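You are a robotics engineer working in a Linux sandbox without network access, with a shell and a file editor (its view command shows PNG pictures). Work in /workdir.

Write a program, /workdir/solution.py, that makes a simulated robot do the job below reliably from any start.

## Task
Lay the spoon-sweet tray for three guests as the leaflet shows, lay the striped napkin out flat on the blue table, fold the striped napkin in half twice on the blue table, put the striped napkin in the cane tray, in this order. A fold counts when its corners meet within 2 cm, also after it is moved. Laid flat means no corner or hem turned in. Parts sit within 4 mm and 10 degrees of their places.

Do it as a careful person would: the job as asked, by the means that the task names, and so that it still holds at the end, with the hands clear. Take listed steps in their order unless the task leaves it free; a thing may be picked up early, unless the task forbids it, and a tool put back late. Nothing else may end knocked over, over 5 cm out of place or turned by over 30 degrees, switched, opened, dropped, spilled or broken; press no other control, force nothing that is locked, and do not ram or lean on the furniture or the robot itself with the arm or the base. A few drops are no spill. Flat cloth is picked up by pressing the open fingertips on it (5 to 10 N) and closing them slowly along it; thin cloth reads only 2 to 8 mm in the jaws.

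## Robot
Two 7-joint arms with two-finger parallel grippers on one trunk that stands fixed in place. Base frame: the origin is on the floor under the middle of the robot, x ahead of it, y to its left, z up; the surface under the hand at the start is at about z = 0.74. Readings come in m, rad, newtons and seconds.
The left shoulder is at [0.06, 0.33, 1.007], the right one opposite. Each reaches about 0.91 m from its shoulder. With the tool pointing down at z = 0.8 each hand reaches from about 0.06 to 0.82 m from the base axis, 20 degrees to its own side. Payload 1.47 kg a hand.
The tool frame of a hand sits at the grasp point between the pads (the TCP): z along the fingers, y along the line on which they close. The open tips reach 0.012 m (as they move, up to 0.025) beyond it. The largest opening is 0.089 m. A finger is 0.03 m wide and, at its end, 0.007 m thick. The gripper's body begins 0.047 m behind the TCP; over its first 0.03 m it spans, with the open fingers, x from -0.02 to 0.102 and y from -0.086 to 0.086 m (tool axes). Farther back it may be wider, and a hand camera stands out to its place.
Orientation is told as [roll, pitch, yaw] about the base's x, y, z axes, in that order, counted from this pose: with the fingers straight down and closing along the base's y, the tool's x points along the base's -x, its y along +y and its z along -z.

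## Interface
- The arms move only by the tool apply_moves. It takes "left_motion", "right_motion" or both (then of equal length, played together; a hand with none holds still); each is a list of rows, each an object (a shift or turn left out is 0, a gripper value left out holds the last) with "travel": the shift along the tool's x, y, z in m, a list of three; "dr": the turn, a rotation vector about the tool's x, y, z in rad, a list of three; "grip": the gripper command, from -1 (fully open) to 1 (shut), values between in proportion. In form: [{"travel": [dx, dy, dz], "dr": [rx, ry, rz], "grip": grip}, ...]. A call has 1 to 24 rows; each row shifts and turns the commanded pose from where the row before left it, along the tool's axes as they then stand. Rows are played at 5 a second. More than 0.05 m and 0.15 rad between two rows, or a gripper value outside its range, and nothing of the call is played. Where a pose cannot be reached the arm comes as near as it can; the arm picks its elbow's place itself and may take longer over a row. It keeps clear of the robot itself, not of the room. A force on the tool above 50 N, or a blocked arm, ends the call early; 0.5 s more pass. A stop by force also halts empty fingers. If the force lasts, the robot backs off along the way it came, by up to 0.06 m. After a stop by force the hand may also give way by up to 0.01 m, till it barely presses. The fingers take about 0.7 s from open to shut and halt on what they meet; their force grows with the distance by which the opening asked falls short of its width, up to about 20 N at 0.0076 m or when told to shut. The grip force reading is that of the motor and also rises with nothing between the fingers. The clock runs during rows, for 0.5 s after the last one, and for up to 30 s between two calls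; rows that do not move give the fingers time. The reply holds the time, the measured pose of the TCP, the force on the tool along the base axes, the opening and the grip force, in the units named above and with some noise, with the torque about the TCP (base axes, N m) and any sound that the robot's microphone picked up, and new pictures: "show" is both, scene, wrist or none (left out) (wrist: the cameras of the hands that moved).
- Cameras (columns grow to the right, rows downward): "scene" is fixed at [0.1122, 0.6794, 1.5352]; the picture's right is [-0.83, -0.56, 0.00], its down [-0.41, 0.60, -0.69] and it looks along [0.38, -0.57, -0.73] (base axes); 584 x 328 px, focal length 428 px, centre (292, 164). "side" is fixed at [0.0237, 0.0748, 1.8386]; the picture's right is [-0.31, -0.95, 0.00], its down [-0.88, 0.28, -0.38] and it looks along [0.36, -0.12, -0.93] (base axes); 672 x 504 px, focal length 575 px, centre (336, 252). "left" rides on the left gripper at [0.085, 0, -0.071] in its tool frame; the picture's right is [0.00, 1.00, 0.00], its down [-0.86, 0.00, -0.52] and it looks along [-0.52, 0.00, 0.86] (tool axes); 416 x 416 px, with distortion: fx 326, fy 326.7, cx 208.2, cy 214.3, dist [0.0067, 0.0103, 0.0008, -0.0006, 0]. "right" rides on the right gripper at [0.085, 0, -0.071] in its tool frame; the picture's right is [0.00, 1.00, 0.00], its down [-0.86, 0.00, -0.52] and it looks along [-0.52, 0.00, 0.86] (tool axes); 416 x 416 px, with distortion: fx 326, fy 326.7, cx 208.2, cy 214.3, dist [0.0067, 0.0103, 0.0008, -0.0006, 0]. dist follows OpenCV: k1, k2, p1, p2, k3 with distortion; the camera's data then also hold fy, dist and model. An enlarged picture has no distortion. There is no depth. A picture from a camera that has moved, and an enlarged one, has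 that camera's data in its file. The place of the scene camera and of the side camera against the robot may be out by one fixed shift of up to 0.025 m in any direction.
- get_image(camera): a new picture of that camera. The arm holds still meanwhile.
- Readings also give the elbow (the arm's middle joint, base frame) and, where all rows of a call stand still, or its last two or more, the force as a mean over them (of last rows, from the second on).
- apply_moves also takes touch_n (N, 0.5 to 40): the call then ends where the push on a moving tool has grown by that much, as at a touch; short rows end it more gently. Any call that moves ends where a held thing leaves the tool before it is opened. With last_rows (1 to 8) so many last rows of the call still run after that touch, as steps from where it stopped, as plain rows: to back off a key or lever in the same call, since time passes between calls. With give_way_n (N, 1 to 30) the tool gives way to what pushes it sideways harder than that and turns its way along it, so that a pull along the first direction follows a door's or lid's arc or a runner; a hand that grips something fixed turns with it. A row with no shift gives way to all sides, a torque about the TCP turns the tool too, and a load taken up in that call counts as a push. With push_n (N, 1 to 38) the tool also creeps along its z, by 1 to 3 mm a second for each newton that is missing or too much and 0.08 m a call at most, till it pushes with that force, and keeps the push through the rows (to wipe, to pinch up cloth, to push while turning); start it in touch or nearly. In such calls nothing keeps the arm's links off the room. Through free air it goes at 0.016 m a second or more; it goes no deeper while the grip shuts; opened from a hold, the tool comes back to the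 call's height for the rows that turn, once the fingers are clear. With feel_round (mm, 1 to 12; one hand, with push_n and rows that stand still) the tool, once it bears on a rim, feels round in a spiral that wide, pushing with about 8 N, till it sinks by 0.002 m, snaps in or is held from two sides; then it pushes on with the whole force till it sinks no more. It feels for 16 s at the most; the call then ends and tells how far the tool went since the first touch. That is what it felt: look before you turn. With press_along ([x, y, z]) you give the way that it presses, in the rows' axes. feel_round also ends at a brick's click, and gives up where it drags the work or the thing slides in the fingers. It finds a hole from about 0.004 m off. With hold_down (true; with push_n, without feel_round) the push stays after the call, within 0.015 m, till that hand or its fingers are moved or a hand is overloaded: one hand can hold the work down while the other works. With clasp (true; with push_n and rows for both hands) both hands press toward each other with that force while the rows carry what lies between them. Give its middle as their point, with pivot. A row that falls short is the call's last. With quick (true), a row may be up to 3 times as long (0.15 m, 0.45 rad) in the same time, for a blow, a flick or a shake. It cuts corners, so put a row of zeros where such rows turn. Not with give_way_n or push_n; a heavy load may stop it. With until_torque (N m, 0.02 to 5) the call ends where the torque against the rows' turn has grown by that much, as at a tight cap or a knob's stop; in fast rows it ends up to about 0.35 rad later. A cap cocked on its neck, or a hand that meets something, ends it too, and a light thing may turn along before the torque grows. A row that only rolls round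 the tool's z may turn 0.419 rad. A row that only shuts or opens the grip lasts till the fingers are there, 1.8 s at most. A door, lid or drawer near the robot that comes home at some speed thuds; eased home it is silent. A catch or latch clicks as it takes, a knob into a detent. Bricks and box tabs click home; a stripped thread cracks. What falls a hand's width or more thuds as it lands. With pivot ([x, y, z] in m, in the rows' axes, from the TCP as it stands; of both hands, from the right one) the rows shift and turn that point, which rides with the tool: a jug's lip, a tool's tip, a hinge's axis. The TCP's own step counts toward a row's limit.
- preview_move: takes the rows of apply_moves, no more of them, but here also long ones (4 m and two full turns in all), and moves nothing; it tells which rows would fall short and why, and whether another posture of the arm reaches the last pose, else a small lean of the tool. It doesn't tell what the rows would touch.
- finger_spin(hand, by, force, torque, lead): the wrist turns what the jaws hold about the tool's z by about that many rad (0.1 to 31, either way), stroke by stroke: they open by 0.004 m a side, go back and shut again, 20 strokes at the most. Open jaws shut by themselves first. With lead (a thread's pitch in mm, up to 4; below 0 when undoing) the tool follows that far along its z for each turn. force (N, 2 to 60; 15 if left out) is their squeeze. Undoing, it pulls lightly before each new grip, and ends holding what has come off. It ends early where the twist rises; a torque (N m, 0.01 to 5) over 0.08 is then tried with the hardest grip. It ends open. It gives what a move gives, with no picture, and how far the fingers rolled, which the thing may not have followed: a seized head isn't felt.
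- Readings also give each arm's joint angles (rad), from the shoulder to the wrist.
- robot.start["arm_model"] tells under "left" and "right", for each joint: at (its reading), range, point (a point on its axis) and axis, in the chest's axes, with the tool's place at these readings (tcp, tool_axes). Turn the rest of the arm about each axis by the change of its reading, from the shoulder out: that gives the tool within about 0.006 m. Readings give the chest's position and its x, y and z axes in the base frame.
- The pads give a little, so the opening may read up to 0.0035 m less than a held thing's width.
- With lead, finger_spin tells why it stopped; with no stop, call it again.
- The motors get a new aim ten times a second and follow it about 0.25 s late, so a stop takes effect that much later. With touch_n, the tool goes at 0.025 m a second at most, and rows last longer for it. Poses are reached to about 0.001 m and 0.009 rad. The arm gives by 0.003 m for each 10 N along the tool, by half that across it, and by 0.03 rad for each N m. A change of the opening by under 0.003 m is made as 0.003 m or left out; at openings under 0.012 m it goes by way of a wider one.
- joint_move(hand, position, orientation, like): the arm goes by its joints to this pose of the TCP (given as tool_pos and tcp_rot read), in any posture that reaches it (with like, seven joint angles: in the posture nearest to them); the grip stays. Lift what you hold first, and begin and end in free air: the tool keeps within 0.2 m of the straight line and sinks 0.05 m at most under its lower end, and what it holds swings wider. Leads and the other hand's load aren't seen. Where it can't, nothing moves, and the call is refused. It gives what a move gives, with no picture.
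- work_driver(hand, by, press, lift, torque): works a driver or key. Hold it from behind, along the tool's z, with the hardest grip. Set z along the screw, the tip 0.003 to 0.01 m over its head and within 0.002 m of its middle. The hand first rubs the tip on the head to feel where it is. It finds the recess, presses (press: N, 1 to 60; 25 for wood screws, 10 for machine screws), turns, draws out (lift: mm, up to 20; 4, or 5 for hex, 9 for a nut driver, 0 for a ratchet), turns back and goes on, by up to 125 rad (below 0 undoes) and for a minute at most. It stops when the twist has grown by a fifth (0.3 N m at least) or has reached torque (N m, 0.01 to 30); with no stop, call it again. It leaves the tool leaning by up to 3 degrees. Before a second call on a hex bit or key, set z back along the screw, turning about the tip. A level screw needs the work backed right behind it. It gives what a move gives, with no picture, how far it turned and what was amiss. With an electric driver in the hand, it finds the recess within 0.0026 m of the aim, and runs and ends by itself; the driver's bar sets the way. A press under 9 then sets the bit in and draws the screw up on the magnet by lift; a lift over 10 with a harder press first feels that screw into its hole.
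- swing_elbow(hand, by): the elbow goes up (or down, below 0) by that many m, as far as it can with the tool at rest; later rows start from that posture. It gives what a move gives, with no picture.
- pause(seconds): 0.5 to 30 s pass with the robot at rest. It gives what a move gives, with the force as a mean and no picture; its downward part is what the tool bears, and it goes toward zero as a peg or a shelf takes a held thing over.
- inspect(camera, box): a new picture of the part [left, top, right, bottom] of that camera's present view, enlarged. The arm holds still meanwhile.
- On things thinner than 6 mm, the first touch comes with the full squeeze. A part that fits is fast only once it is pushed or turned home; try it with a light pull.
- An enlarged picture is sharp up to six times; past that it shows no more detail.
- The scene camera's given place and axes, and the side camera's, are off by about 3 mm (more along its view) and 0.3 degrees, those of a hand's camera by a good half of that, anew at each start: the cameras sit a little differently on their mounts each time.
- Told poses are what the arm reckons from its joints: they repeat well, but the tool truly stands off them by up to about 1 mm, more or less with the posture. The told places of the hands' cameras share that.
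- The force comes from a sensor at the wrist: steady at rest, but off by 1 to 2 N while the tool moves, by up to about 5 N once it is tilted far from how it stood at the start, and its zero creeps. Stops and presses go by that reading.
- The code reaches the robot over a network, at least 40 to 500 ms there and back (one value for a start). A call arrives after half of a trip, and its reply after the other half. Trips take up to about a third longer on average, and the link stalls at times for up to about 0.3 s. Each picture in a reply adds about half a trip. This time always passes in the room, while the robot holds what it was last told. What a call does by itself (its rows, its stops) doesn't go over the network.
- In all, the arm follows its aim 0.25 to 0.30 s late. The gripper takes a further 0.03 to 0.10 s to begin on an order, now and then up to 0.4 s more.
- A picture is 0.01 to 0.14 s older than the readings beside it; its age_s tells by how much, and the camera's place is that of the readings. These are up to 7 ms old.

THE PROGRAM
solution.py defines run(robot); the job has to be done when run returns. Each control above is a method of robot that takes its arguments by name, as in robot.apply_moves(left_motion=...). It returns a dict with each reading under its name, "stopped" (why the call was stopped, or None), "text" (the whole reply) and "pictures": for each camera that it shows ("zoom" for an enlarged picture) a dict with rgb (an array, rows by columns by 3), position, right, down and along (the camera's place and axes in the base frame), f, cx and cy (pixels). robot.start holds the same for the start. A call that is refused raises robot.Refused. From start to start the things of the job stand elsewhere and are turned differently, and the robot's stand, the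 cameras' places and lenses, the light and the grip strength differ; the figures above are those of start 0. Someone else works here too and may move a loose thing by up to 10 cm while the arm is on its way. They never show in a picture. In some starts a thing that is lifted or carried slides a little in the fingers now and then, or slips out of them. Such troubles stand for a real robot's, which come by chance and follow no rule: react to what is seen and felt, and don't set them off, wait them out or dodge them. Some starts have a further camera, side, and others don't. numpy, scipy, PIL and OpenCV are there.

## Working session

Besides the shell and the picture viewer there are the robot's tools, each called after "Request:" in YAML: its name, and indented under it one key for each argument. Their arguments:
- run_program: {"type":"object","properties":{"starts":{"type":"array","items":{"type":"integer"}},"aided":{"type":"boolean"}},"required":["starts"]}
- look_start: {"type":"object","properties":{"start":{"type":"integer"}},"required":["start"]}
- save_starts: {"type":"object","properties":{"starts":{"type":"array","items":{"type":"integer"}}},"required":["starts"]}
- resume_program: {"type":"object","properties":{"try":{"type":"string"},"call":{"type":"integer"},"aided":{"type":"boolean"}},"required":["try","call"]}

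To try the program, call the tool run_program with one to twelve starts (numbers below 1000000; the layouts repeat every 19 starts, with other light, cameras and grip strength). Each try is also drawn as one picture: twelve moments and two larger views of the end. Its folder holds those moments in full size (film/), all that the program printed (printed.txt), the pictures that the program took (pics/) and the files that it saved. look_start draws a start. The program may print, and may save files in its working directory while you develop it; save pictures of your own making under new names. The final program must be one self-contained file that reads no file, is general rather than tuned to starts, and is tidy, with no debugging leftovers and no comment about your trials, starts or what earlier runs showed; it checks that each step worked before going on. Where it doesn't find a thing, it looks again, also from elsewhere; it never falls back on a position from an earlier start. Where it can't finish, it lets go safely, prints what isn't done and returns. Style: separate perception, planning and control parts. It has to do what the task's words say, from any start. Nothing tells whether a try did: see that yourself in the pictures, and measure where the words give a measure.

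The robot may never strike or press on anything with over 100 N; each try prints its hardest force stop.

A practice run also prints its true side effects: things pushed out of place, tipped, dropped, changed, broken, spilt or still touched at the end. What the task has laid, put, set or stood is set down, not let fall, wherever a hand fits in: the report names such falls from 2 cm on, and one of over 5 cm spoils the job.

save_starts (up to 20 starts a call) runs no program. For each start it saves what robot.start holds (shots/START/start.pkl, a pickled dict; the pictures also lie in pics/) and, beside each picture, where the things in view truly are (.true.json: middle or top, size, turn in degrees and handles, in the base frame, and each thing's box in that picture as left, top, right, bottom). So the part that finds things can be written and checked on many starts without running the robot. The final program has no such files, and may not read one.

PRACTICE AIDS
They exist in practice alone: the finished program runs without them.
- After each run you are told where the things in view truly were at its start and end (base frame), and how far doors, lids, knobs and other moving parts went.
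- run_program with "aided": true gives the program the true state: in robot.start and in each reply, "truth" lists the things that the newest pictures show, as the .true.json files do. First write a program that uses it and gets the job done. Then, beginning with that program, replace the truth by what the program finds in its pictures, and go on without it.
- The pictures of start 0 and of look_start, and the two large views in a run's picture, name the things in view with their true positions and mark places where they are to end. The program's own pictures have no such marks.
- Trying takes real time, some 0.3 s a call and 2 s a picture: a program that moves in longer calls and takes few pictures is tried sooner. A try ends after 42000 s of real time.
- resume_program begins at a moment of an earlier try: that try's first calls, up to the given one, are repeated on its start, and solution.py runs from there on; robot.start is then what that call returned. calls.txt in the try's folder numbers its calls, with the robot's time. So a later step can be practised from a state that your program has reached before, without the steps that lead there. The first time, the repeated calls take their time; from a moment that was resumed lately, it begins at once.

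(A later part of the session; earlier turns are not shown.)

```bash
cd /workdir/dev; cat p4_control.py p3_planning.py
```

```text
# ======================================================================================
# Control
# ======================================================================================

ROW_TIME = 0.2
ROWS_PER_CALL = 24
ROW_TURN = 0.14
STILL = {"travel": [0.0, 0.0, 0.0]}
HOVER = 0.095


def grip_command(opening):
    return float(np.clip(1 - 2 * opening / MAX_OPENING, -1, 1))


def row_between(a, b):
    return {"travel": (a.R.T @ (b.p - a.p)).tolist(), "dr": Rotation.from_matrix(a.R.T @ b.R).as_rotvec().tolist()}


class Arms:
    """Moves the hands along straight stretches and keeps the newest readings."""

    def __init__(self, robot):
        self.robot = robot
        self.readings = robot.start

    def pose(self, hand):
        p = np.array(self.readings[hand + "_tool_pos"])
        R = Rotation.from_euler("xyz", self.readings[hand + "_tcp_rot"]).as_matrix() @ TOOL_DOWN
        last_joint = self.readings[hand + "_joint angles"][6] * (1 if hand == "left" else -1)
        return Pose.from_axes(p, R, bearing(p - 0.2 * R[:, 2] - SHOULDER[hand]) + np.pi + last_joint)

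    def opening(self, hand):
        return self.readings[hand + "_width"]

    def squeeze(self, hand):
        return self.readings[hand + "_grip_force"]

    def force(self, hand):
        return np.array(self.readings[hand + "_ft_force"])

    def play(self, rows, **options):
        """Plays rows and tells how the call ended: done, touch, lost, short or blocked."""
        self.readings = self.robot.apply_moves(**{hand + "_motion": r for hand, r in rows.items()}, **options)
        stopped = self.readings["stopped"]
        if stopped:
            return "touch" if "as was asked" in stopped else "lost" if "held" in stopped else "blocked"
        return "short" if "out of reach" in self.readings["text"] else "done"

    def rows(self, ways, speed, opening=None):
        """Rows of equal number that take each hand through its poses."""
        tracks = {hand: [self.pose(hand)] for hand in ways}
        for goals in zip(*ways.values()):
            goals = {hand: wound(hand, goal) for hand, goal in zip(ways, goals)}
            steps = 1
            for hand, b in goals.items():
                a = tracks[hand][-1]
                steps = max(steps, dist(a.p, b.p) / (speed * ROW_TIME),
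                            (abs(b.yaw - a.yaw) + dist(a.lean, b.lean)) / ROW_TURN)
            steps = int(np.ceil(steps))
            for hand, b in goals.items():
                a = tracks[hand][-1]
                tracks[hand] += [a.mix(b, (i + 1) / steps) for i in range(steps)]
        grip = {} if opening is None else {"grip": grip_command(opening)}
        return {hand: [dict(row_between(a, b), **grip) for a, b in zip(track, track[1:])] for hand, track in tracks.items()}

    def follow(self, ways, speed=0.22, opening=None, **options):
        rows = self.rows(ways, speed, opening)
        count = len(next(iter(rows.values())))
        for first in range(0, count, ROWS_PER_CALL):
            outcome = self.play({hand: r[first:first + ROWS_PER_CALL] for hand, r in rows.items()}, **options)
            if outcome != "done":
                return outcome
        return "done"

    def go(self, hand, *poses, **options):
        return self.follow({hand: poses}, **options)

    def settle(self, hand, pose, point=(0.0, 0.0, 0.0), tolerance=0.0004):
        """Takes out what the joints' friction leaves of a move, judged at a point that rides with the tool."""
        for _ in range(4):
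            now = self.pose(hand)
            off = pose.p + pose.R @ point - now.p - now.R @ point
            if np.linalg.norm(off * [1, 1, 0.3]) < tolerance:
                break
            self.go(hand, now.at(now.p + off))

    def set_opening(self, hands, opening, rows=2, **options):
        """Opens or shuts the jaws evenly over a number of rows."""
        ramps = {hand: np.linspace(grip_command(self.opening(hand)), grip_command(opening), rows + 1)[1:]
                 for hand in hands}
        return self.play({hand: [{"grip": float(g)} for g in ramp] for hand, ramp in ramps.items()}, **options)

    def rest(self, seconds=0.5):
        self.readings = self.robot.pause(seconds=seconds)

    def raise_elbow(self, hand):
        """Swings the elbow back over the line from shoulder to hand if it has drifted aside."""
        pose = self.pose(hand)
        ahead = unit((pose.p - 0.247 * pose.R[:, 2] - SHOULDER[hand])[:2])
        elbow = np.array(self.readings[hand + "_elbow"]) - SHOULDER[hand]
        if abs(ahead[0] * elbow[1] - ahead[1] * elbow[0]) > 0.06:
            try:
                self.readings = self.robot.swing_elbow(hand=hand, by=0.15)
            except self.robot.Refused:
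                pass

    def unwind(self, hand):
        """Where the shoulder has wound up, brings it back with the hand staying where it is, high in free air."""
        joints, pose = list(self.readings[hand + "_joint angles"]), self.pose(hand)
        if abs(joints[2]) > 0.6:
            joints[:3] = -SIDE[hand] * bearing(arm_links(hand, pose)[0]), 0.0, 0.0
            joints[4] = 0.0
            try:
                self.readings = self.robot.joint_move(hand=hand, position=self.readings[hand + "_tool_pos"],
                                                      orientation=self.readings[hand + "_tcp_rot"], like=joints)
            except self.robot.Refused:
                pass
            note('UNWIND', hand, self.readings[hand + "_joint angles"])

    def picture(self, hand):
        return self.robot.get_image(camera=hand)["pictures"][hand]


class Setback(Exception):
    """An attempt that failed in a way that another one may mend."""


def persist(complaint, step, *arguments, attempts=6):
    """Repeats a step after each setback, and gives up with the complaint in the end."""
    for _ in range(attempts):
        try:
            return step(*arguments)
        except Setback as setback:
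            note('SETBACK', setback)
            reason = setback
    raise Trouble(f"{complaint}: {reason}")


class Bench:
    """The arms, their cameras and the scene: looking, and getting about."""

    def __init__(self, robot):
        self.arms, self.scene = Arms(robot), Scene()
        self.mounts = {hand: np.zeros(6) for hand in HANDS}
        self.tints = {hand: TABLE_TINT for hand in HANDS}
        self.calibrated = set()

    def look(self, hand):
        arms = self.arms
        view = View(arms.picture(hand), hand, arms.pose(hand), arms.opening(hand), self.mounts[hand], self.tints[hand])
        self.tints[hand] = view.tint
        return view

    def travel(self, hand, goal, opening=None, load=np.zeros((0, 3))):
        """Takes a hand, with the points of its load, over whatever stands in between."""
        arms = self.arms
        body = np.vstack([hand_points(arms.opening(hand) if opening is None else opening), load])
        for attempt in range(3):
            if attempt:
                arms.raise_elbow(hand)
                arms.go(hand, arms.pose(hand).moved(0.02 * unit(EASY_REACH[hand] - arms.pose(hand).xy), 0.005), speed=0.06)
            route = plan_route(hand, arms.pose(hand), goal, body, self.scene.solids())
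            if opening is not None and route[0].height > arms.pose(hand).height + 0.005:
                arms.go(hand, route[0])
            if arms.go(hand, *route, opening=opening) != "short" or dist(arms.pose(hand).p, goal.p) < 0.01:
                break

    def park(self, hand):
        if dist(self.arms.pose(hand).p, PARKED[hand].p) > 0.02:
            self.travel(hand, PARKED[hand])
        self.arms.unwind(hand)

    def take_turn(self, hand):
        """Clears the table for one hand."""
        self.park(HANDS[hand == "left"])

    def survey(self):
        """Looks the whole table over with both hands, from other places again while something is missing."""
        arms = self.arms
        arms.follow({hand: [arms.pose(hand).at_height(0.36)] for hand in HANDS})
        arms.follow({hand: [survey_pose(hand, SURVEY_SPOTS[hand][0], 0.1)] for hand in HANDS}, opening=MAX_OPENING)
        for shift, slant in ((0.0, 0.1), (0.06, -0.1)):
            views = []
            for hand in HANDS:
                arms.raise_elbow(hand)
                for spot in SURVEY_SPOTS[hand]:
                    arms.go(hand, survey_pose(hand, np.add(spot, shift), slant))
                    views.append(self.look(hand))
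                arms.go(hand, PARKED[hand])
            if self.scene.survey(views, strays=shift > 0):
                break
        note('survey', [(t.kind.name, t.xy, round(t.yaw, 2), round(getattr(t, 'match', 0), 2)) for t in self.scene.standing()])

    def calibrate(self, hand, tray):
        """Finds how a hand's camera truly sits, from views of a tray with the tool turned on the spot."""
        if hand in self.calibrated:
            return
        views = []
        for pose in calibration_poses(hand, tray, self.scene.solids()):
            self.travel(hand, pose, MAX_OPENING)
            view, before = self.look(hand), tray.xy
            if self.scene.refresh(view, tray):
                views = (views if dist(before, tray.xy) < 0.009 else []) + [view.without(self.scene.upright())]
        if len(views) >= 3:
            mount = np.zeros(6)
            found = fit(views, tray, (0.008, 0.004, 0.002, 0.002), mount=mount)
            note('mount', hand, mount * 1000, found.score)
            if found.score > 0.7 and np.linalg.norm(mount[:3]) < 0.006:
                tray.xy, tray.yaw, self.mounts[hand] = found.xy, found.yaw, mount
                self.calibrated.add(hand)

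    def let_go(self, hand, opening):
        """Opens the jaws and draws them up off what they held."""
        arms = self.arms
        arms.set_opening([hand], opening, rows=4)
        arms.go(hand, arms.pose(hand).moved(up=0.04), speed=0.08)
        arms.go(hand, arms.pose(hand).moved(up=HOVER - 0.04))

    def stand_down(self):
        """Lowers whatever the hands still hold until it rests, lets go of it, and clears the table."""
        arms = self.arms
        for hand in HANDS:
            if arms.squeeze(hand) > 4 and arms.opening(hand) > 0.001:
                arms.go(hand, arms.pose(hand).at_height(0.03), speed=0.02, touch_n=4)
                self.let_go(hand, arms.opening(hand) + 0.015)
        for hand in HANDS:
            self.park(hand)


# ======================================================================================
# Planning
# ======================================================================================

PARKED = {"left": Pose([0.25, 0.62, 1.10], 4.1), "right": Pose([0.25, -0.62, 1.10], 2.2)}
EASY_REACH = {"left": np.array([0.46, 0.25]), "right": np.array([0.46, -0.25])}
SURVEY_SPOTS = {"left": [(0.38, 0.32), (0.38, 0.08), (0.62, 0.08), (0.84, 0.14), (0.62, 0.32), (0.62, 0.55), (0.38, 0.55)],
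                "right": [(0.38, -0.45), (0.62, -0.45), (0.62, -0.18), (0.38, -0.18)]}
TILTS = (0.0, -0.2, 0.2, -0.4, 0.4, -0.55)
TILT_COST = 5.0


@dataclass
class Grip:
    """How a kind is held: its width, the room left on each side before and after, and how high the fingertips are."""
    width: float
    room_before: float
    room_after: float
    tips_at: float

    def opening(self, room):
        return self.width + 2 * room

    def holds(self, opening):
        return abs(opening - self.width + 0.0015) < 0.004


GRIPS = {"jar": Grip(0.049, 0.008, 0.004, 0.032), "glass": Grip(0.0475, 0.008, 0.004, 0.047),
         "dish": Grip(0.058, 0.007, 0.003, 0.018), "fork": Grip(0.0105, 0.01, 0.007, 0.072),
         "fallen jar": Grip(0.049, 0.012, 0.006, 0.009), "fallen glass": Grip(0.045, 0.016, 0.006, 0.009)}
RIGHTING_LEANS = (0.95, -0.6)


def hand_points(opening):
    """Points on the outside of fingers, gripper, camera and wrist, in the tool's frame."""
    tip = tip_length(opening)
    points = [(x, side * min(opening / 2 + out, 0.086), tip - back) for side in (-1, 1) for x in (-0.015, 0, 0.015)
              for out, back in ((0, 0), (0.007, 0), (0.013, 0.01), (0.013, 0.025), (0.014, 0.04),
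                                (0.022, 0.052), (0.034, 0.064), (0.048, 0.078))]
    points += [(x, y, -0.047) for x in (-0.022, 0, 0.022) for y in np.linspace(-0.05, 0.05, 5)]
    points += [(x, y, z) for x, z in ((-0.046, -0.07), (0.068, -0.06), (0.09, -0.052), (0.103, -0.075))
               for y in (-0.018, 0, 0.018)]
    points += [(*(0.055 * heading(angle)), z) for angle in np.arange(8) * np.pi / 4 for z in (-0.11, -0.17, -0.24)]
    return np.array(points)


def clearance(poses, body, solids):
    """For each pose, the least distance from points that ride with the tool to the solids."""
    points = np.array([pose.p + body @ pose.R.T for pose in poses])
    least = np.full(len(poses), 1.0)
    for solid in solids:
        if solid.gap(np.array([pose.xy for pose in poses])).min() > 0.2:
            continue
        gap, over = solid.gap(points), points[..., 2] - TABLE_Z - solid.lift - solid.kind.height
        apart = np.hypot(np.maximum(gap, 0), np.maximum(over, 0)) + np.minimum(np.maximum(gap, over), 0)
        least = np.minimum(least, apart.min(1))
    return least


def apart_from(solids, thing):
    """The solids without the thing itself, what it stands on, and the forks in its row."""
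    return [solid for solid in solids if solid.gap(thing.xy) > (0.05 if solid.kind is thing.kind is FORK else 0)]


def room_alone(hand, pose):
    """The margin of a pose that one hand takes while the other is parked."""
    margin = reach_margin(hand, pose)
    return min(margin, arms_apart({**PARKED, hand: pose}) - 0.036) if margin > 0 and SIDE[hand] * pose.p[1] < 0 else margin


def grasp_pose(thing, yaw, tilt):
    grip = GRIPS[thing.kind.name]
    rise = (tip_length(grip.width) if abs(tilt) < 0.3 or grip.tips_at < 0.02 else 0.018) * np.cos(tilt)
    rise += 0.015 * abs(np.sin(tilt)) * (grip.tips_at < 0.02)
    return Pose(lifted(thing.xy, thing.lift + grip.tips_at + rise), yaw, heading(yaw) * tilt)


def best_grasp(hand, thing, tilt, room, solids):
    """The cheapest way to have the open jaws around a thing, and its cost."""
    yaws = thing.yaw + np.arange(0, 2 * np.pi, np.pi if thing.kind.period else np.pi / 36)
    poses = [grasp_pose(thing, yaw, tilt) for yaw in yaws]
    reach = np.array([min(room_alone(hand, pose), room_alone(hand, pose.moved(up=0.11))) for pose in poses])
    clear = clearance(poses, hand_points(GRIPS[thing.kind.name].opening(room)), apart_from(solids, thing))
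    twist = np.array([abs(arm_posture(hand, pose)[2] - np.pi) for pose in poses])
    in_row = [solid.xy - thing.xy for solid in solids if solid.kind is thing.kind is FORK and dist(solid.xy, thing.xy) < 0.06]
    hidden = np.array([any(offset @ heading(yaw) < -0.01 for offset in in_row) for yaw in yaws])
    cost = (2e4 * np.maximum(0.015 - clear, 0) ** 2 + 50 * (clear < 0.001) + 40 * np.maximum(0.03 - reach, 0)
            + 1000 * (reach < 0) + 0.1 * twist + TILT_COST * abs(tilt) + 2 * hidden)
    return poses[cost.argmin()], cost.min()


@dataclass
class Transfer:
    hand: str
    tilt: float
    pick: Pose
    place: Pose
    cost: float


def plan_transfer(part, goal, solids, hands=HANDS):
    """Chooses the hand, its tilt, and how it stands at a part and at the part's goal."""
    grip, plans = GRIPS[part.kind.name], []
    for tilt in TILTS:
        if plans and min(plan.cost for plan in plans) < 2 * TILT_COST * abs(tilt):
            continue
        for hand in hands:
            pick, pick_cost = best_grasp(hand, part, tilt, grip.room_before, solids)
            place, place_cost = best_grasp(hand, goal, tilt, grip.room_after, apart_from(solids, part))
            plans.append(Transfer(hand, tilt, pick, place, pick_cost + place_cost + 0.3 * (hand == "right")))
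    return min(plans, key=lambda plan: plan.cost)


def plan_route(hand, start, goal, body, solids, margin=0.02):
    """Poses that lead up, across and down, no higher than the things in between ask for."""
    goal = wound(hand, goal)
    count = int(max(dist(start.xy, goal.xy) / 0.02, abs(goal.yaw - start.yaw) / 0.2)) + 2
    line = [start.mix(goal, t) for t in np.linspace(0, 1, count)]
    nearest = min(0.26, *(dist(pose.xy, SHOULDER[hand][:2]) for pose in (start, goal)))
    for i, pose in enumerate(line):
        out = pose.xy - SHOULDER[hand][:2]
        line[i] = pose.moved(unit(out) * max(nearest - np.linalg.norm(out), 0))
    height = min(start.height, goal.height)
    while height < 0.36 and clearance([pose.at_height(height) for pose in line], body, solids).min() < margin:
        height += 0.01
    first, last = max(start.height, height), max(goal.height, height)
    across = [line[i].at_height(first + (last - first) * i / (count - 1)) for i in (*range(0, count - 1, 6), count - 1)]
    return across + [goal]


def bare_spot(near, radius, scene):
    """The nearest place on the table with nothing within a radius."""
    spots = near + patch(*[np.arange(-0.4, 0.4, 0.01)] * 2)
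    room = np.min([-scene.table.gap(spots), np.linalg.norm(spots - scene.napkin, axis=1) - 0.14,
                   *(solid.gap(spots) for solid in scene.solids())], 0)
    return spots[(np.linalg.norm(spots - near, axis=1) + 100 * np.maximum(radius - room, 0)).argmin()]


def righting_poses(part, way, top_ahead):
    """The pose that grips a fallen part near its top, and the one that holds it upright from there.
    The part lies along a way; the hand's camera is on that side and dips the less of the two turns."""
    first, last = RIGHTING_LEANS[::-1] if top_ahead else RIGHTING_LEANS
    xy = part.xy + heading(way) * (part.kind.half[0] - 0.02) * (1 if top_ahead else -1)
    return (Pose(lifted(xy, 0.032), way + np.pi, first * heading(way)),
            Pose(lifted(xy, 2 * part.kind.half[0] - 0.02), way + np.pi, last * heading(way)))


def righting_place(part, scene):
    """The hand that can best stand a fallen part up, and how the part has to lie for that: across the arm."""
    solids, body, options = [solid for solid in scene.solids() if solid is not part], hand_points(0.07), []
    for hand, angle, radius in itertools.product(HANDS, np.arange(-1.0, 1.3, 0.08), np.arange(0.36, 0.62, 0.03)):
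        xy = SHOULDER[hand][:2] + radius * heading(angle)
        free = min(-scene.table.gap(xy) - 0.07, dist(xy, scene.napkin) - 0.17, *(solid.gap(xy) - 0.05 for solid in solids))
        for swing in (-1.5, -1.1, 1.1, 1.5) if free > -0.04 else ():
            place = Thing(part.kind, xy, angle + swing)
            poses = [*righting_poses(place, place.yaw, True), *righting_poses(place, place.yaw, False)]
            room = min(0.02, free + 0.01, *(room_alone(hand, pose) for pose in poses), clearance(poses, body, solids).min())
            options.append((room - 0.02 * dist(xy, part.xy), hand, place))
    if not options:
        raise Trouble("there is no room to stand a fallen part up")
    return max(options, key=lambda option: option[0])[1:]


def survey_pose(hand, spot, slant):
    out = spot - SHOULDER[hand][:2]
    return viewing_pose(lifted(spot, 0), 0.47, bearing(out) + np.pi, slant - 2 * max(np.linalg.norm(out) - 0.62, 0), 0.08)


def calibration_poses(hand, tray, solids):
    """Upright poses over the tray, at two heights and turned both ways."""
    out = tray.xy - SHOULDER[hand][:2]
    for radius, low in itertools.product(np.arange(np.clip(np.linalg.norm(out), 0.31, 0.68), 0.3, -0.01), (0.11, 0.15, 0.19)):
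        spot = SHOULDER[hand][:2] + unit(out) * radius
        poses = [Pose(lifted(spot, low + rise), bearing(out) + turn * np.pi)
                 for turn, rise in ((0.5, 0.13), (0.5, 0.0), (1.0, 0.0), (1.5, 0.0), (1.5, 0.13))]
        if (min(reach_margin(hand, pose) for pose in poses) > 0.01
                and clearance(poses, hand_points(MAX_OPENING), solids).min() > 0.015):
            break
    return poses
```

```bash
cd /workdir/dev; cat t86.py; cat debug.py; cat t83.py; cat ed.py; cat mock.py
```

```text
from lib import *
v=load('/workdir/runs/067_start318/c010.pkl') if os.path.exists('/workdir/runs/067_start318/c010.pkl') else load(sorted(glob.glob('/workdir/runs/067_start318/c*.pkl'))[2])
print([t for t in v.truth if t['name']=='blue table'])
for edge in (0.18,0.23,0.28,0.33):
  for y in (-0.545,-0.58):
    for yaw in (0.0,0.2,0.45):
        e=np.array([edge,y]); o=[]
        for out,h in ((0.066,0.07),(0.066,-0.045),(0.012,0.006)):
            o.append(reach_margin('right',scoop_pose(lifted(e-out*heading(yaw),h),yaw,0.9,0.085)))
        for a,h,l in ((0.04,0.055,0.5),(0.095,0.1,0.0),(0.15,0.055,-0.4),(0.2,0.01,-0.5),(0.2,0.01,-0.7),(0.2,0.01,-0.9),(0.235,0.04,-0.5),(0.235,0.04,-0.7)):
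            o.append(reach_margin('right',scoop_pose(lifted(e+a*heading(yaw),h),yaw,l)))
        print(edge,y,yaw,np.round(np.array(o)*1000).astype(int))

# ---- debug wrapper (not in the final program)
import pickle as _pk, time as _time, builtins as _bi, traceback as _tb
_log = open('log.txt', 'w'); _T0 = _time.time()
def note(*a):
    if a and a[0] == 'HANG':
        if OPT.get('watch'):
            r = a[1]; A = Arms(r); A.readings = r.last; m = (A.pose('left').p + A.pose('right').p) / 2 - [0, 0, 0.14]; p = _SPY[0].start0
            d = m - p['position']; u = p['cx'] + p['f'] * (d @ p['right']) / (d @ p['along']); v = p['cy'] + p['f'] * (d @ p['down']) / (d @ p['along'])
            try: r.inspect(camera='scene', box=[int(max(u - 85, 0)), int(max(v - 85, 0)), int(min(u + 85, 584)), int(min(v + 85, 328))]); note('SNAP hang', r.n)
            except Exception as e: note(e)
        return
    if a and a[0] == 'CLOTH':
        c = a[1]; t = [t for t in _SPY[0].truth or [] if t['name'] == 'striped napkin']; C = np.array(t[0]['own_corners']) if t else None
        return note('SNAP view', a[2], 'share %.2f' % c.share, 'box', np.round(2000 * np.sort(c.box().kind.half)).astype(int), 'd', round(1000 * c.flaw().depth),
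                    *(['T', t[0]['lies_open'], [round(dist(C[i], C[j]) * 1000) for i, j in ((0, 1), (1, 2), (2, 3), (3, 0), (0, 2), (1, 3))], 'z', np.round((C[:, 2] - .74) * 1000).astype(int)] if t else []))
    with np.printoptions(precision=4, suppress=True, linewidth=200):
        _bi.print(*[round(x, 4) if isinstance(x, float) else x for x in a], file=_log); _log.flush()
Pose.__repr__ = lambda s: 'P(%.4f %.4f h%.4f y%.2f l%.2f,%.2f)' % (s.p[0], s.p[1], s.p[2]-TABLE_Z, s.yaw, *s.lean)
class Spy:
    def __init__(s, robot):
        s._r = robot; s.start = robot.start; s.Refused = robot.Refused; s.n = 0; s.last = robot.start; s.truth = robot.start.get('truth'); s.tag = ''; s.start0 = robot.start.get('pictures', {}).get('scene')
    def __getattr__(s, name):
        f = getattr(s._r, name)
        def call(**kw):
            rep = f(**kw); s.n += 1
            import sys
            fr = sys._getframe(1); chain = []
            while fr and len(chain) < 9: chain.append(fr.f_code.co_name); fr = fr.f_back
            chain = [c for c in chain if c not in ('play', 'follow', 'go', 'picture', 'run', '_run', '<module>', '_run_code', '_run_module_as_main','<listcomp>','<genexpr>')][:3]
            if 'time_s' in rep:
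                s.last = rep; A = Arms(s); A.readings = rep
                hs = [h for h in HANDS if h + '_motion' in kw or kw.get('hand') == h] or (list(HANDS) if name == 'pause' else [])
                ex = [l[:30]+'..'+l[-80:] if 'reach' in l else l[:75] for l in rep['text'].split('\n') if not l.startswith(('time_s','left_','right_','chest','left joints','right joints','stops so'))]
                ex = ['touch' if 'force on the tool changed' in e else e for e in ex]
                note('  #%d t%.0f/%.0f %s' % (s.n, rep['time_s'], _time.time()-_T0, '<'.join(chain)), *['%s %r F%s w%.4f g%.0f' % (h[0].upper(), A.pose(h), str(rep[h+'_ft_force']).replace(' ',''), rep[h+'_width'], rep[h+'_grip_force']) for h in hs], *ex)
            for k, p in rep.get('pictures', {}).items():
                s.truth = rep.get('truth')
                _pk.dump(dict(p, truth=rep.get('truth'), camera=kw.get('camera'), box=kw.get('box'), readings={a: b for a, b in s.last.items() if a.startswith(('left_', 'right_', 'time'))}, chain=chain), open('c%03d.pkl' % s.n, 'wb'))
                nap = [t for t in rep.get('truth') or [] if t['name'] == 'striped napkin']
                note('  #%d pic %s %s' % (s.n, kw.get('camera'), '<'.join(chain)), *([str(nap[0]['own_corners']).replace(' ',''), nap[0]['lies_open']] if nap and s.tag == 'cloth' else []))
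            return rep
        return call
_refresh = Scene.refresh
def _spy_refresh(self, view, thing, held=(), **kw):
    masked = view.without([o for o in (*self.upright(), *held) if o is not thing]); before = (thing.xy, thing.yaw)
    r = _refresh(self, view, thing, held, **kw)
    n = _SPY[0].n; _pk.dump(dict(n=n, kind=thing.kind.name, before=before, after=(thing.xy, thing.yaw), lift=thing.lift, clear=np.packbits(masked.clear), eye=view.eye, axes=view.axes, ok=r), open('f%03d_%s.pk' % (n, thing.kind.name[-4:]), 'wb'))
    return r
Scene.refresh = _spy_refresh
_align = Scene.align_tray
def _spy_align(self, view, landmark, *held):
    masked = view.without([*self.upright(), *held]); b = self.tray.xy; r = _align(self, view, landmark, *held); n = _SPY[0].n
    _pk.dump(dict(n=n, kind=landmark.kind.name, radius=landmark.kind.radius, before=(landmark.xy, landmark.yaw), after=(landmark.xy + self.tray.xy - b, landmark.yaw), lift=0, clear=np.packbits(masked.clear), eye=view.eye, axes=view.axes, ok=r), open('f%03d_align.pk' % n, 'wb'))
    return r
Scene.align_tray = _spy_align
_SPY = []
_run = run
def run(robot):
    try:
        _SPY.append(Spy(robot)); return _run(_SPY[0])
    except Exception:
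        note(_tb.format_exc()); raise

Tip.__repr__ = lambda s: 'Tip(%.3f %.3f t%.1f l%.2f)' % (*s.xy, s.turn, s.likeness)
Line.__repr__ = lambda s: 'Line(%.3f %.3f y%.2f s%.3f h%.3f)' % (*s.middle, s.yaw, s.span, s.height)
def ticket():
    import os
    for i in range(100):
        try: os.close(os.open('/workdir/dev/tickets/%d' % i, os.O_CREAT | os.O_EXCL)); return i
        except FileExistsError: pass
def save(name, *things):
    _pk.dump(things, open(name, 'wb'))
# top views by number, with true corners (digits) and the next pinch places: t83.py cols size RUN:n,n,.. ...
from lib import *
import re
cols,size=int(sys.argv[1]),int(sys.argv[2]); T=[]
for a in sys.argv[3:]:
    d,ns=a.split(':'); d=glob.glob('/workdir/runs/'+d)[0]; L=open(d+'/log.txt').read().split('\n')
    for n in map(int,ns.split(',')):
        v=load(f'{d}/c{n:03d}.pkl'); t=[t for t in v.truth or [] if t['name']=='striped napkin']
        ray=v.axes[:,2]; c=(v.eye+ray*(0.74-v.eye[2])/ray[2])[:2]
        g=Grid.around(c,0.3,0.004); col,seen=v.sample(lifted(g.xy,0.001)); red=(col@REDNESS>0.9)&seen; c=np.median(g.xy[red],0)
        H=0.2; S,U=np.meshgrid(np.linspace(H,-H,size),np.linspace(H,-H,size)); P=np.stack([c[0]+U,c[1]+S],-1)
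        im=cv2.remap(v.picture['rgb'],v.project(lifted(P,0.001)).astype(np.float32),None,cv2.INTER_CUBIC)
        px=lambda p:(int((H-(p[1]-c[1]))/2/H*size),int((H-(p[0]-c[0]))/2/H*size))
        if t:
            for k,p in enumerate(t[0]['own_corners']): cv2.circle(im,px(p),2,(0,0,255),-1); cv2.putText(im,str(k),px(p),0,0.45,(0,0,0),1)
        i=[k for k,l in enumerate(L) if l.startswith('  #%d '%n)][0]; seen={}
        for l in L[i+2:i+40]:
            if 'look<view' in l: break
            m=re.search(r'touch_down<\S*(pinch_up|wipe)\S* ([LR]) P\((\S+) (\S+) h\S+ y(\S+)',l)
            if m: seen[m[2]]=np.array([float(m[3]),float(m[4])]),float(m[5])
        for p,y in seen.values(): cv2.line(im,px(p+0.02*heading(y+np.pi/2)),px(p-0.02*heading(y+np.pi/2)),(0,255,0),2)
        cv2.putText(im,'%s #%d'%(d[-3:],n),(3,12),0,0.4,(255,255,0),1); T.append(im)
montage(T,cols)
def sub(f,a,b,n=1):
    f='/workdir/dev/'+f; s=open(f).read(); assert s.count(a)>=1,(f,a); open(f,'w').write(s.replace(a,b) if n==0 else s.replace(a,b,n))
def cut(f,a,b,new):
    f='/workdir/dev/'+f; s=open(f).read(); i=s.index(a); j=s.index(b,i) if b else len(s); open(f,'w').write(s[:i]+new+s[j:])
P1,P2,P2B,P3,P3B,P4,P5,P6,P9=['/workdir/dev/'+f for f in 'p1_geometry.py p2_perception.py p2b_napkin.py p3_planning.py p3b_napkin.py p4_control.py p5_tray.py p6_napkin.py p9_run.py'.split()]
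def rep(f,a,b):
    s=open(f).read(); assert s.count(a)==1,(f,a,s.count(a)); open(f,'w').write(s.replace(a,b))
def between(f,a,b,new):
    s=open(f).read(); i=s.index(a); j=s.index(b,i) if b else len(s); open(f,'w').write(s[:i]+new+s[j:])
# kinematic stand-in, only to catch exceptions
import sys; sys.path.insert(0,'/workdir/dev')
from t5 import *
import lib
class Mock:
    class Refused(Exception): pass
    def __init__(s,v):
        s.start=dict(v.picture['readings']); s.r=dict(s.start); s.v=v; s.n=0; s.floor=0.026; s.held=0.002; s.calls=[]
    def put(s,h,p,R):
        s.r[h+'_tool_pos']=list(p); s.r[h+'_tcp_rot']=list(Rotation.from_matrix(R@TOOL_DOWN).as_euler('xyz'))
        P=Pose.from_axes(p,R,0); j=list(s.r[h+'_joint angles']); j[6]=(arm_posture(h,P)[2]-np.pi)*SIDE[h]; j[2]=0; s.r[h+'_joint angles']=j
    def apply_moves(s,touch_n=None,**kw):
        s.n+=1; s.r=dict(s.r,stopped=None,text=''); L=set()
        for h in HANDS:
            rows=kw.get(h+'_motion')
            if rows is None: continue
            assert 1<=len(rows)<=24; L.add(len(rows))
            p=np.array(s.r[h+'_tool_pos']); R=Rotation.from_euler('xyz',s.r[h+'_tcp_rot']).as_matrix()@TOOL_DOWN
            for r in rows:
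                t=np.array(r.get('travel',[0,0,0])); d=np.array(r.get('dr',[0,0,0.])); assert np.linalg.norm(t)<=0.05 and np.linalg.norm(d)<=0.15 and abs(r.get('grip',0))<=1 and len(t)==3,r
                p=p+R@t; R=R@rotation(d)
                if 'grip' in r: s.r[h+'_width']=max((1-r['grip'])/2*MAX_OPENING,s.held); s.r[h+'_grip_force']=20*(r['grip']>0.95)
                if touch_n and p[2]-TABLE_Z<s.floor: p[2]=TABLE_Z+s.floor; s.r['stopped']='as was asked'; break
            s.put(h,p,R); s.calls.append((h,Pose.from_axes(p,R,0),reach_margin(h,Pose.from_axes(p,R,0))))
        assert len(L)==1
        return s.r
    def get_image(s,camera): return {'pictures':{camera:s.v.picture}}
    def pause(s,**k): return s.r
    swing_elbow=joint_move=pause
def setup(d,n):
    for l in open(d+'/log.txt'):
        if l.startswith('SITE'): x=[float(a) for a in re.findall(r'-?\d+\.\d*',l)]; site=Thing(NAPKIN,np.array(x[:2]),x[2])
    v=load(f'{d}/c{n:03d}.pkl'); t=[t for t in v.truth if t['name']=='striped napkin'][0]
    S=scene_of(d); S.loose=[]; S.seated=[(k,p) for k in (JAR,GLASS,DISH) for p in POCKETS[k.name]]; S.forks_in_block=[]; S.forks_in_rack=list(SLOTS)
    O=[q for q in S.solids() if q is not S.basket]; pv=plan_pivot(site,O); S.basket.xy=S.basket.xy+plan_shift(S.basket,site,pv,S.table,O)
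    B=Bench(Mock(v)); B.scene=S; F=NapkinFolder(B); F.site=site; F.pivot=pv; F.spine=0.0; c=Cloth([v],Grid.around(t['centre'][:2],0.28,0.001),S); F.view=lambda:c
    return F,c
if __name__=='__main__':
    d='/workdir/runs/031_start160'
    F,c=setup(d,486); F.flatten(c)
    F,c=setup(d,347); F.flatten(c); F.flatten(c)
    for i in range(5): F.flatten(c)
    F.turn(c,3.0,F.site.xy)
    F,c=setup('/workdir/runs/045_start247',652); F.flatten(c); F.flatten(c)
    F,c=setup(d,401); F.fold(c,0)
    F,c=setup(d,416); F.spines=[0.0]; print(F.raised_end(c)); F.give_up_folds(c); F.last_share=1; F.flatten(c)
    F,c=setup(d,416); F.spines=[-1.57]
    try: F.fold(c,1)
    except Setback as e: print(e)
    F,c=setup(d,416); F.arms.robot.held=0.003; F.spines=[1.57]; F.fold(c,1); print(F.arms.robot.n)
    F.find_basket=lambda: F.bench.look('right'); F.arms.robot.held=0.004; F.scene.refresh=lambda *a,**k: True
    try: F.stow(setup(d,431)[1])
    except Setback as e: print(e)
    F.refolds=1; F.scoop(scooping_place(F.scene.table)); F.lay_in_basket()
    F.fetch(Thing(NAPKIN,F.scene.basket.xy))
    try: F.slide_basket(F.scene.basket.xy+0.05)
    except Setback as e: print(e)
    T=TrayLayer(F.bench); S=F.scene; S.forks_in_block=list(SLOTS); S.forks_in_rack=[]; F.arms.robot.held=0.0102; F.bench.calibrated=set(HANDS); F.arms.robot.floor=0.1; _p=T.put; T.put=lambda *a:(setattr(F.arms.robot,"floor",0.113),_p(*a)); S.align_tray=lambda *a:True
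    _f=F.arms.force; F.arms.force=lambda h: -4000*max(0,(F.arms.pose(h).xy-S.rack_fork(SLOTS[0]).xy)@F.arms.pose(h).R[:2,1]-0.021)*F.arms.pose(h).R[:,1]
    T.stand_fork(SLOTS[0])
    S.forks_in_rack=list(SLOTS); T.fork_holds={s:T.fork_holds[SLOTS[0]] for s in SLOTS}; _fl=S.fork_lean; S.fork_lean=lambda v,s:_fl(v,s)+0.01*(s==SLOTS[0]); T.straighten_forks(); print('ok')
```

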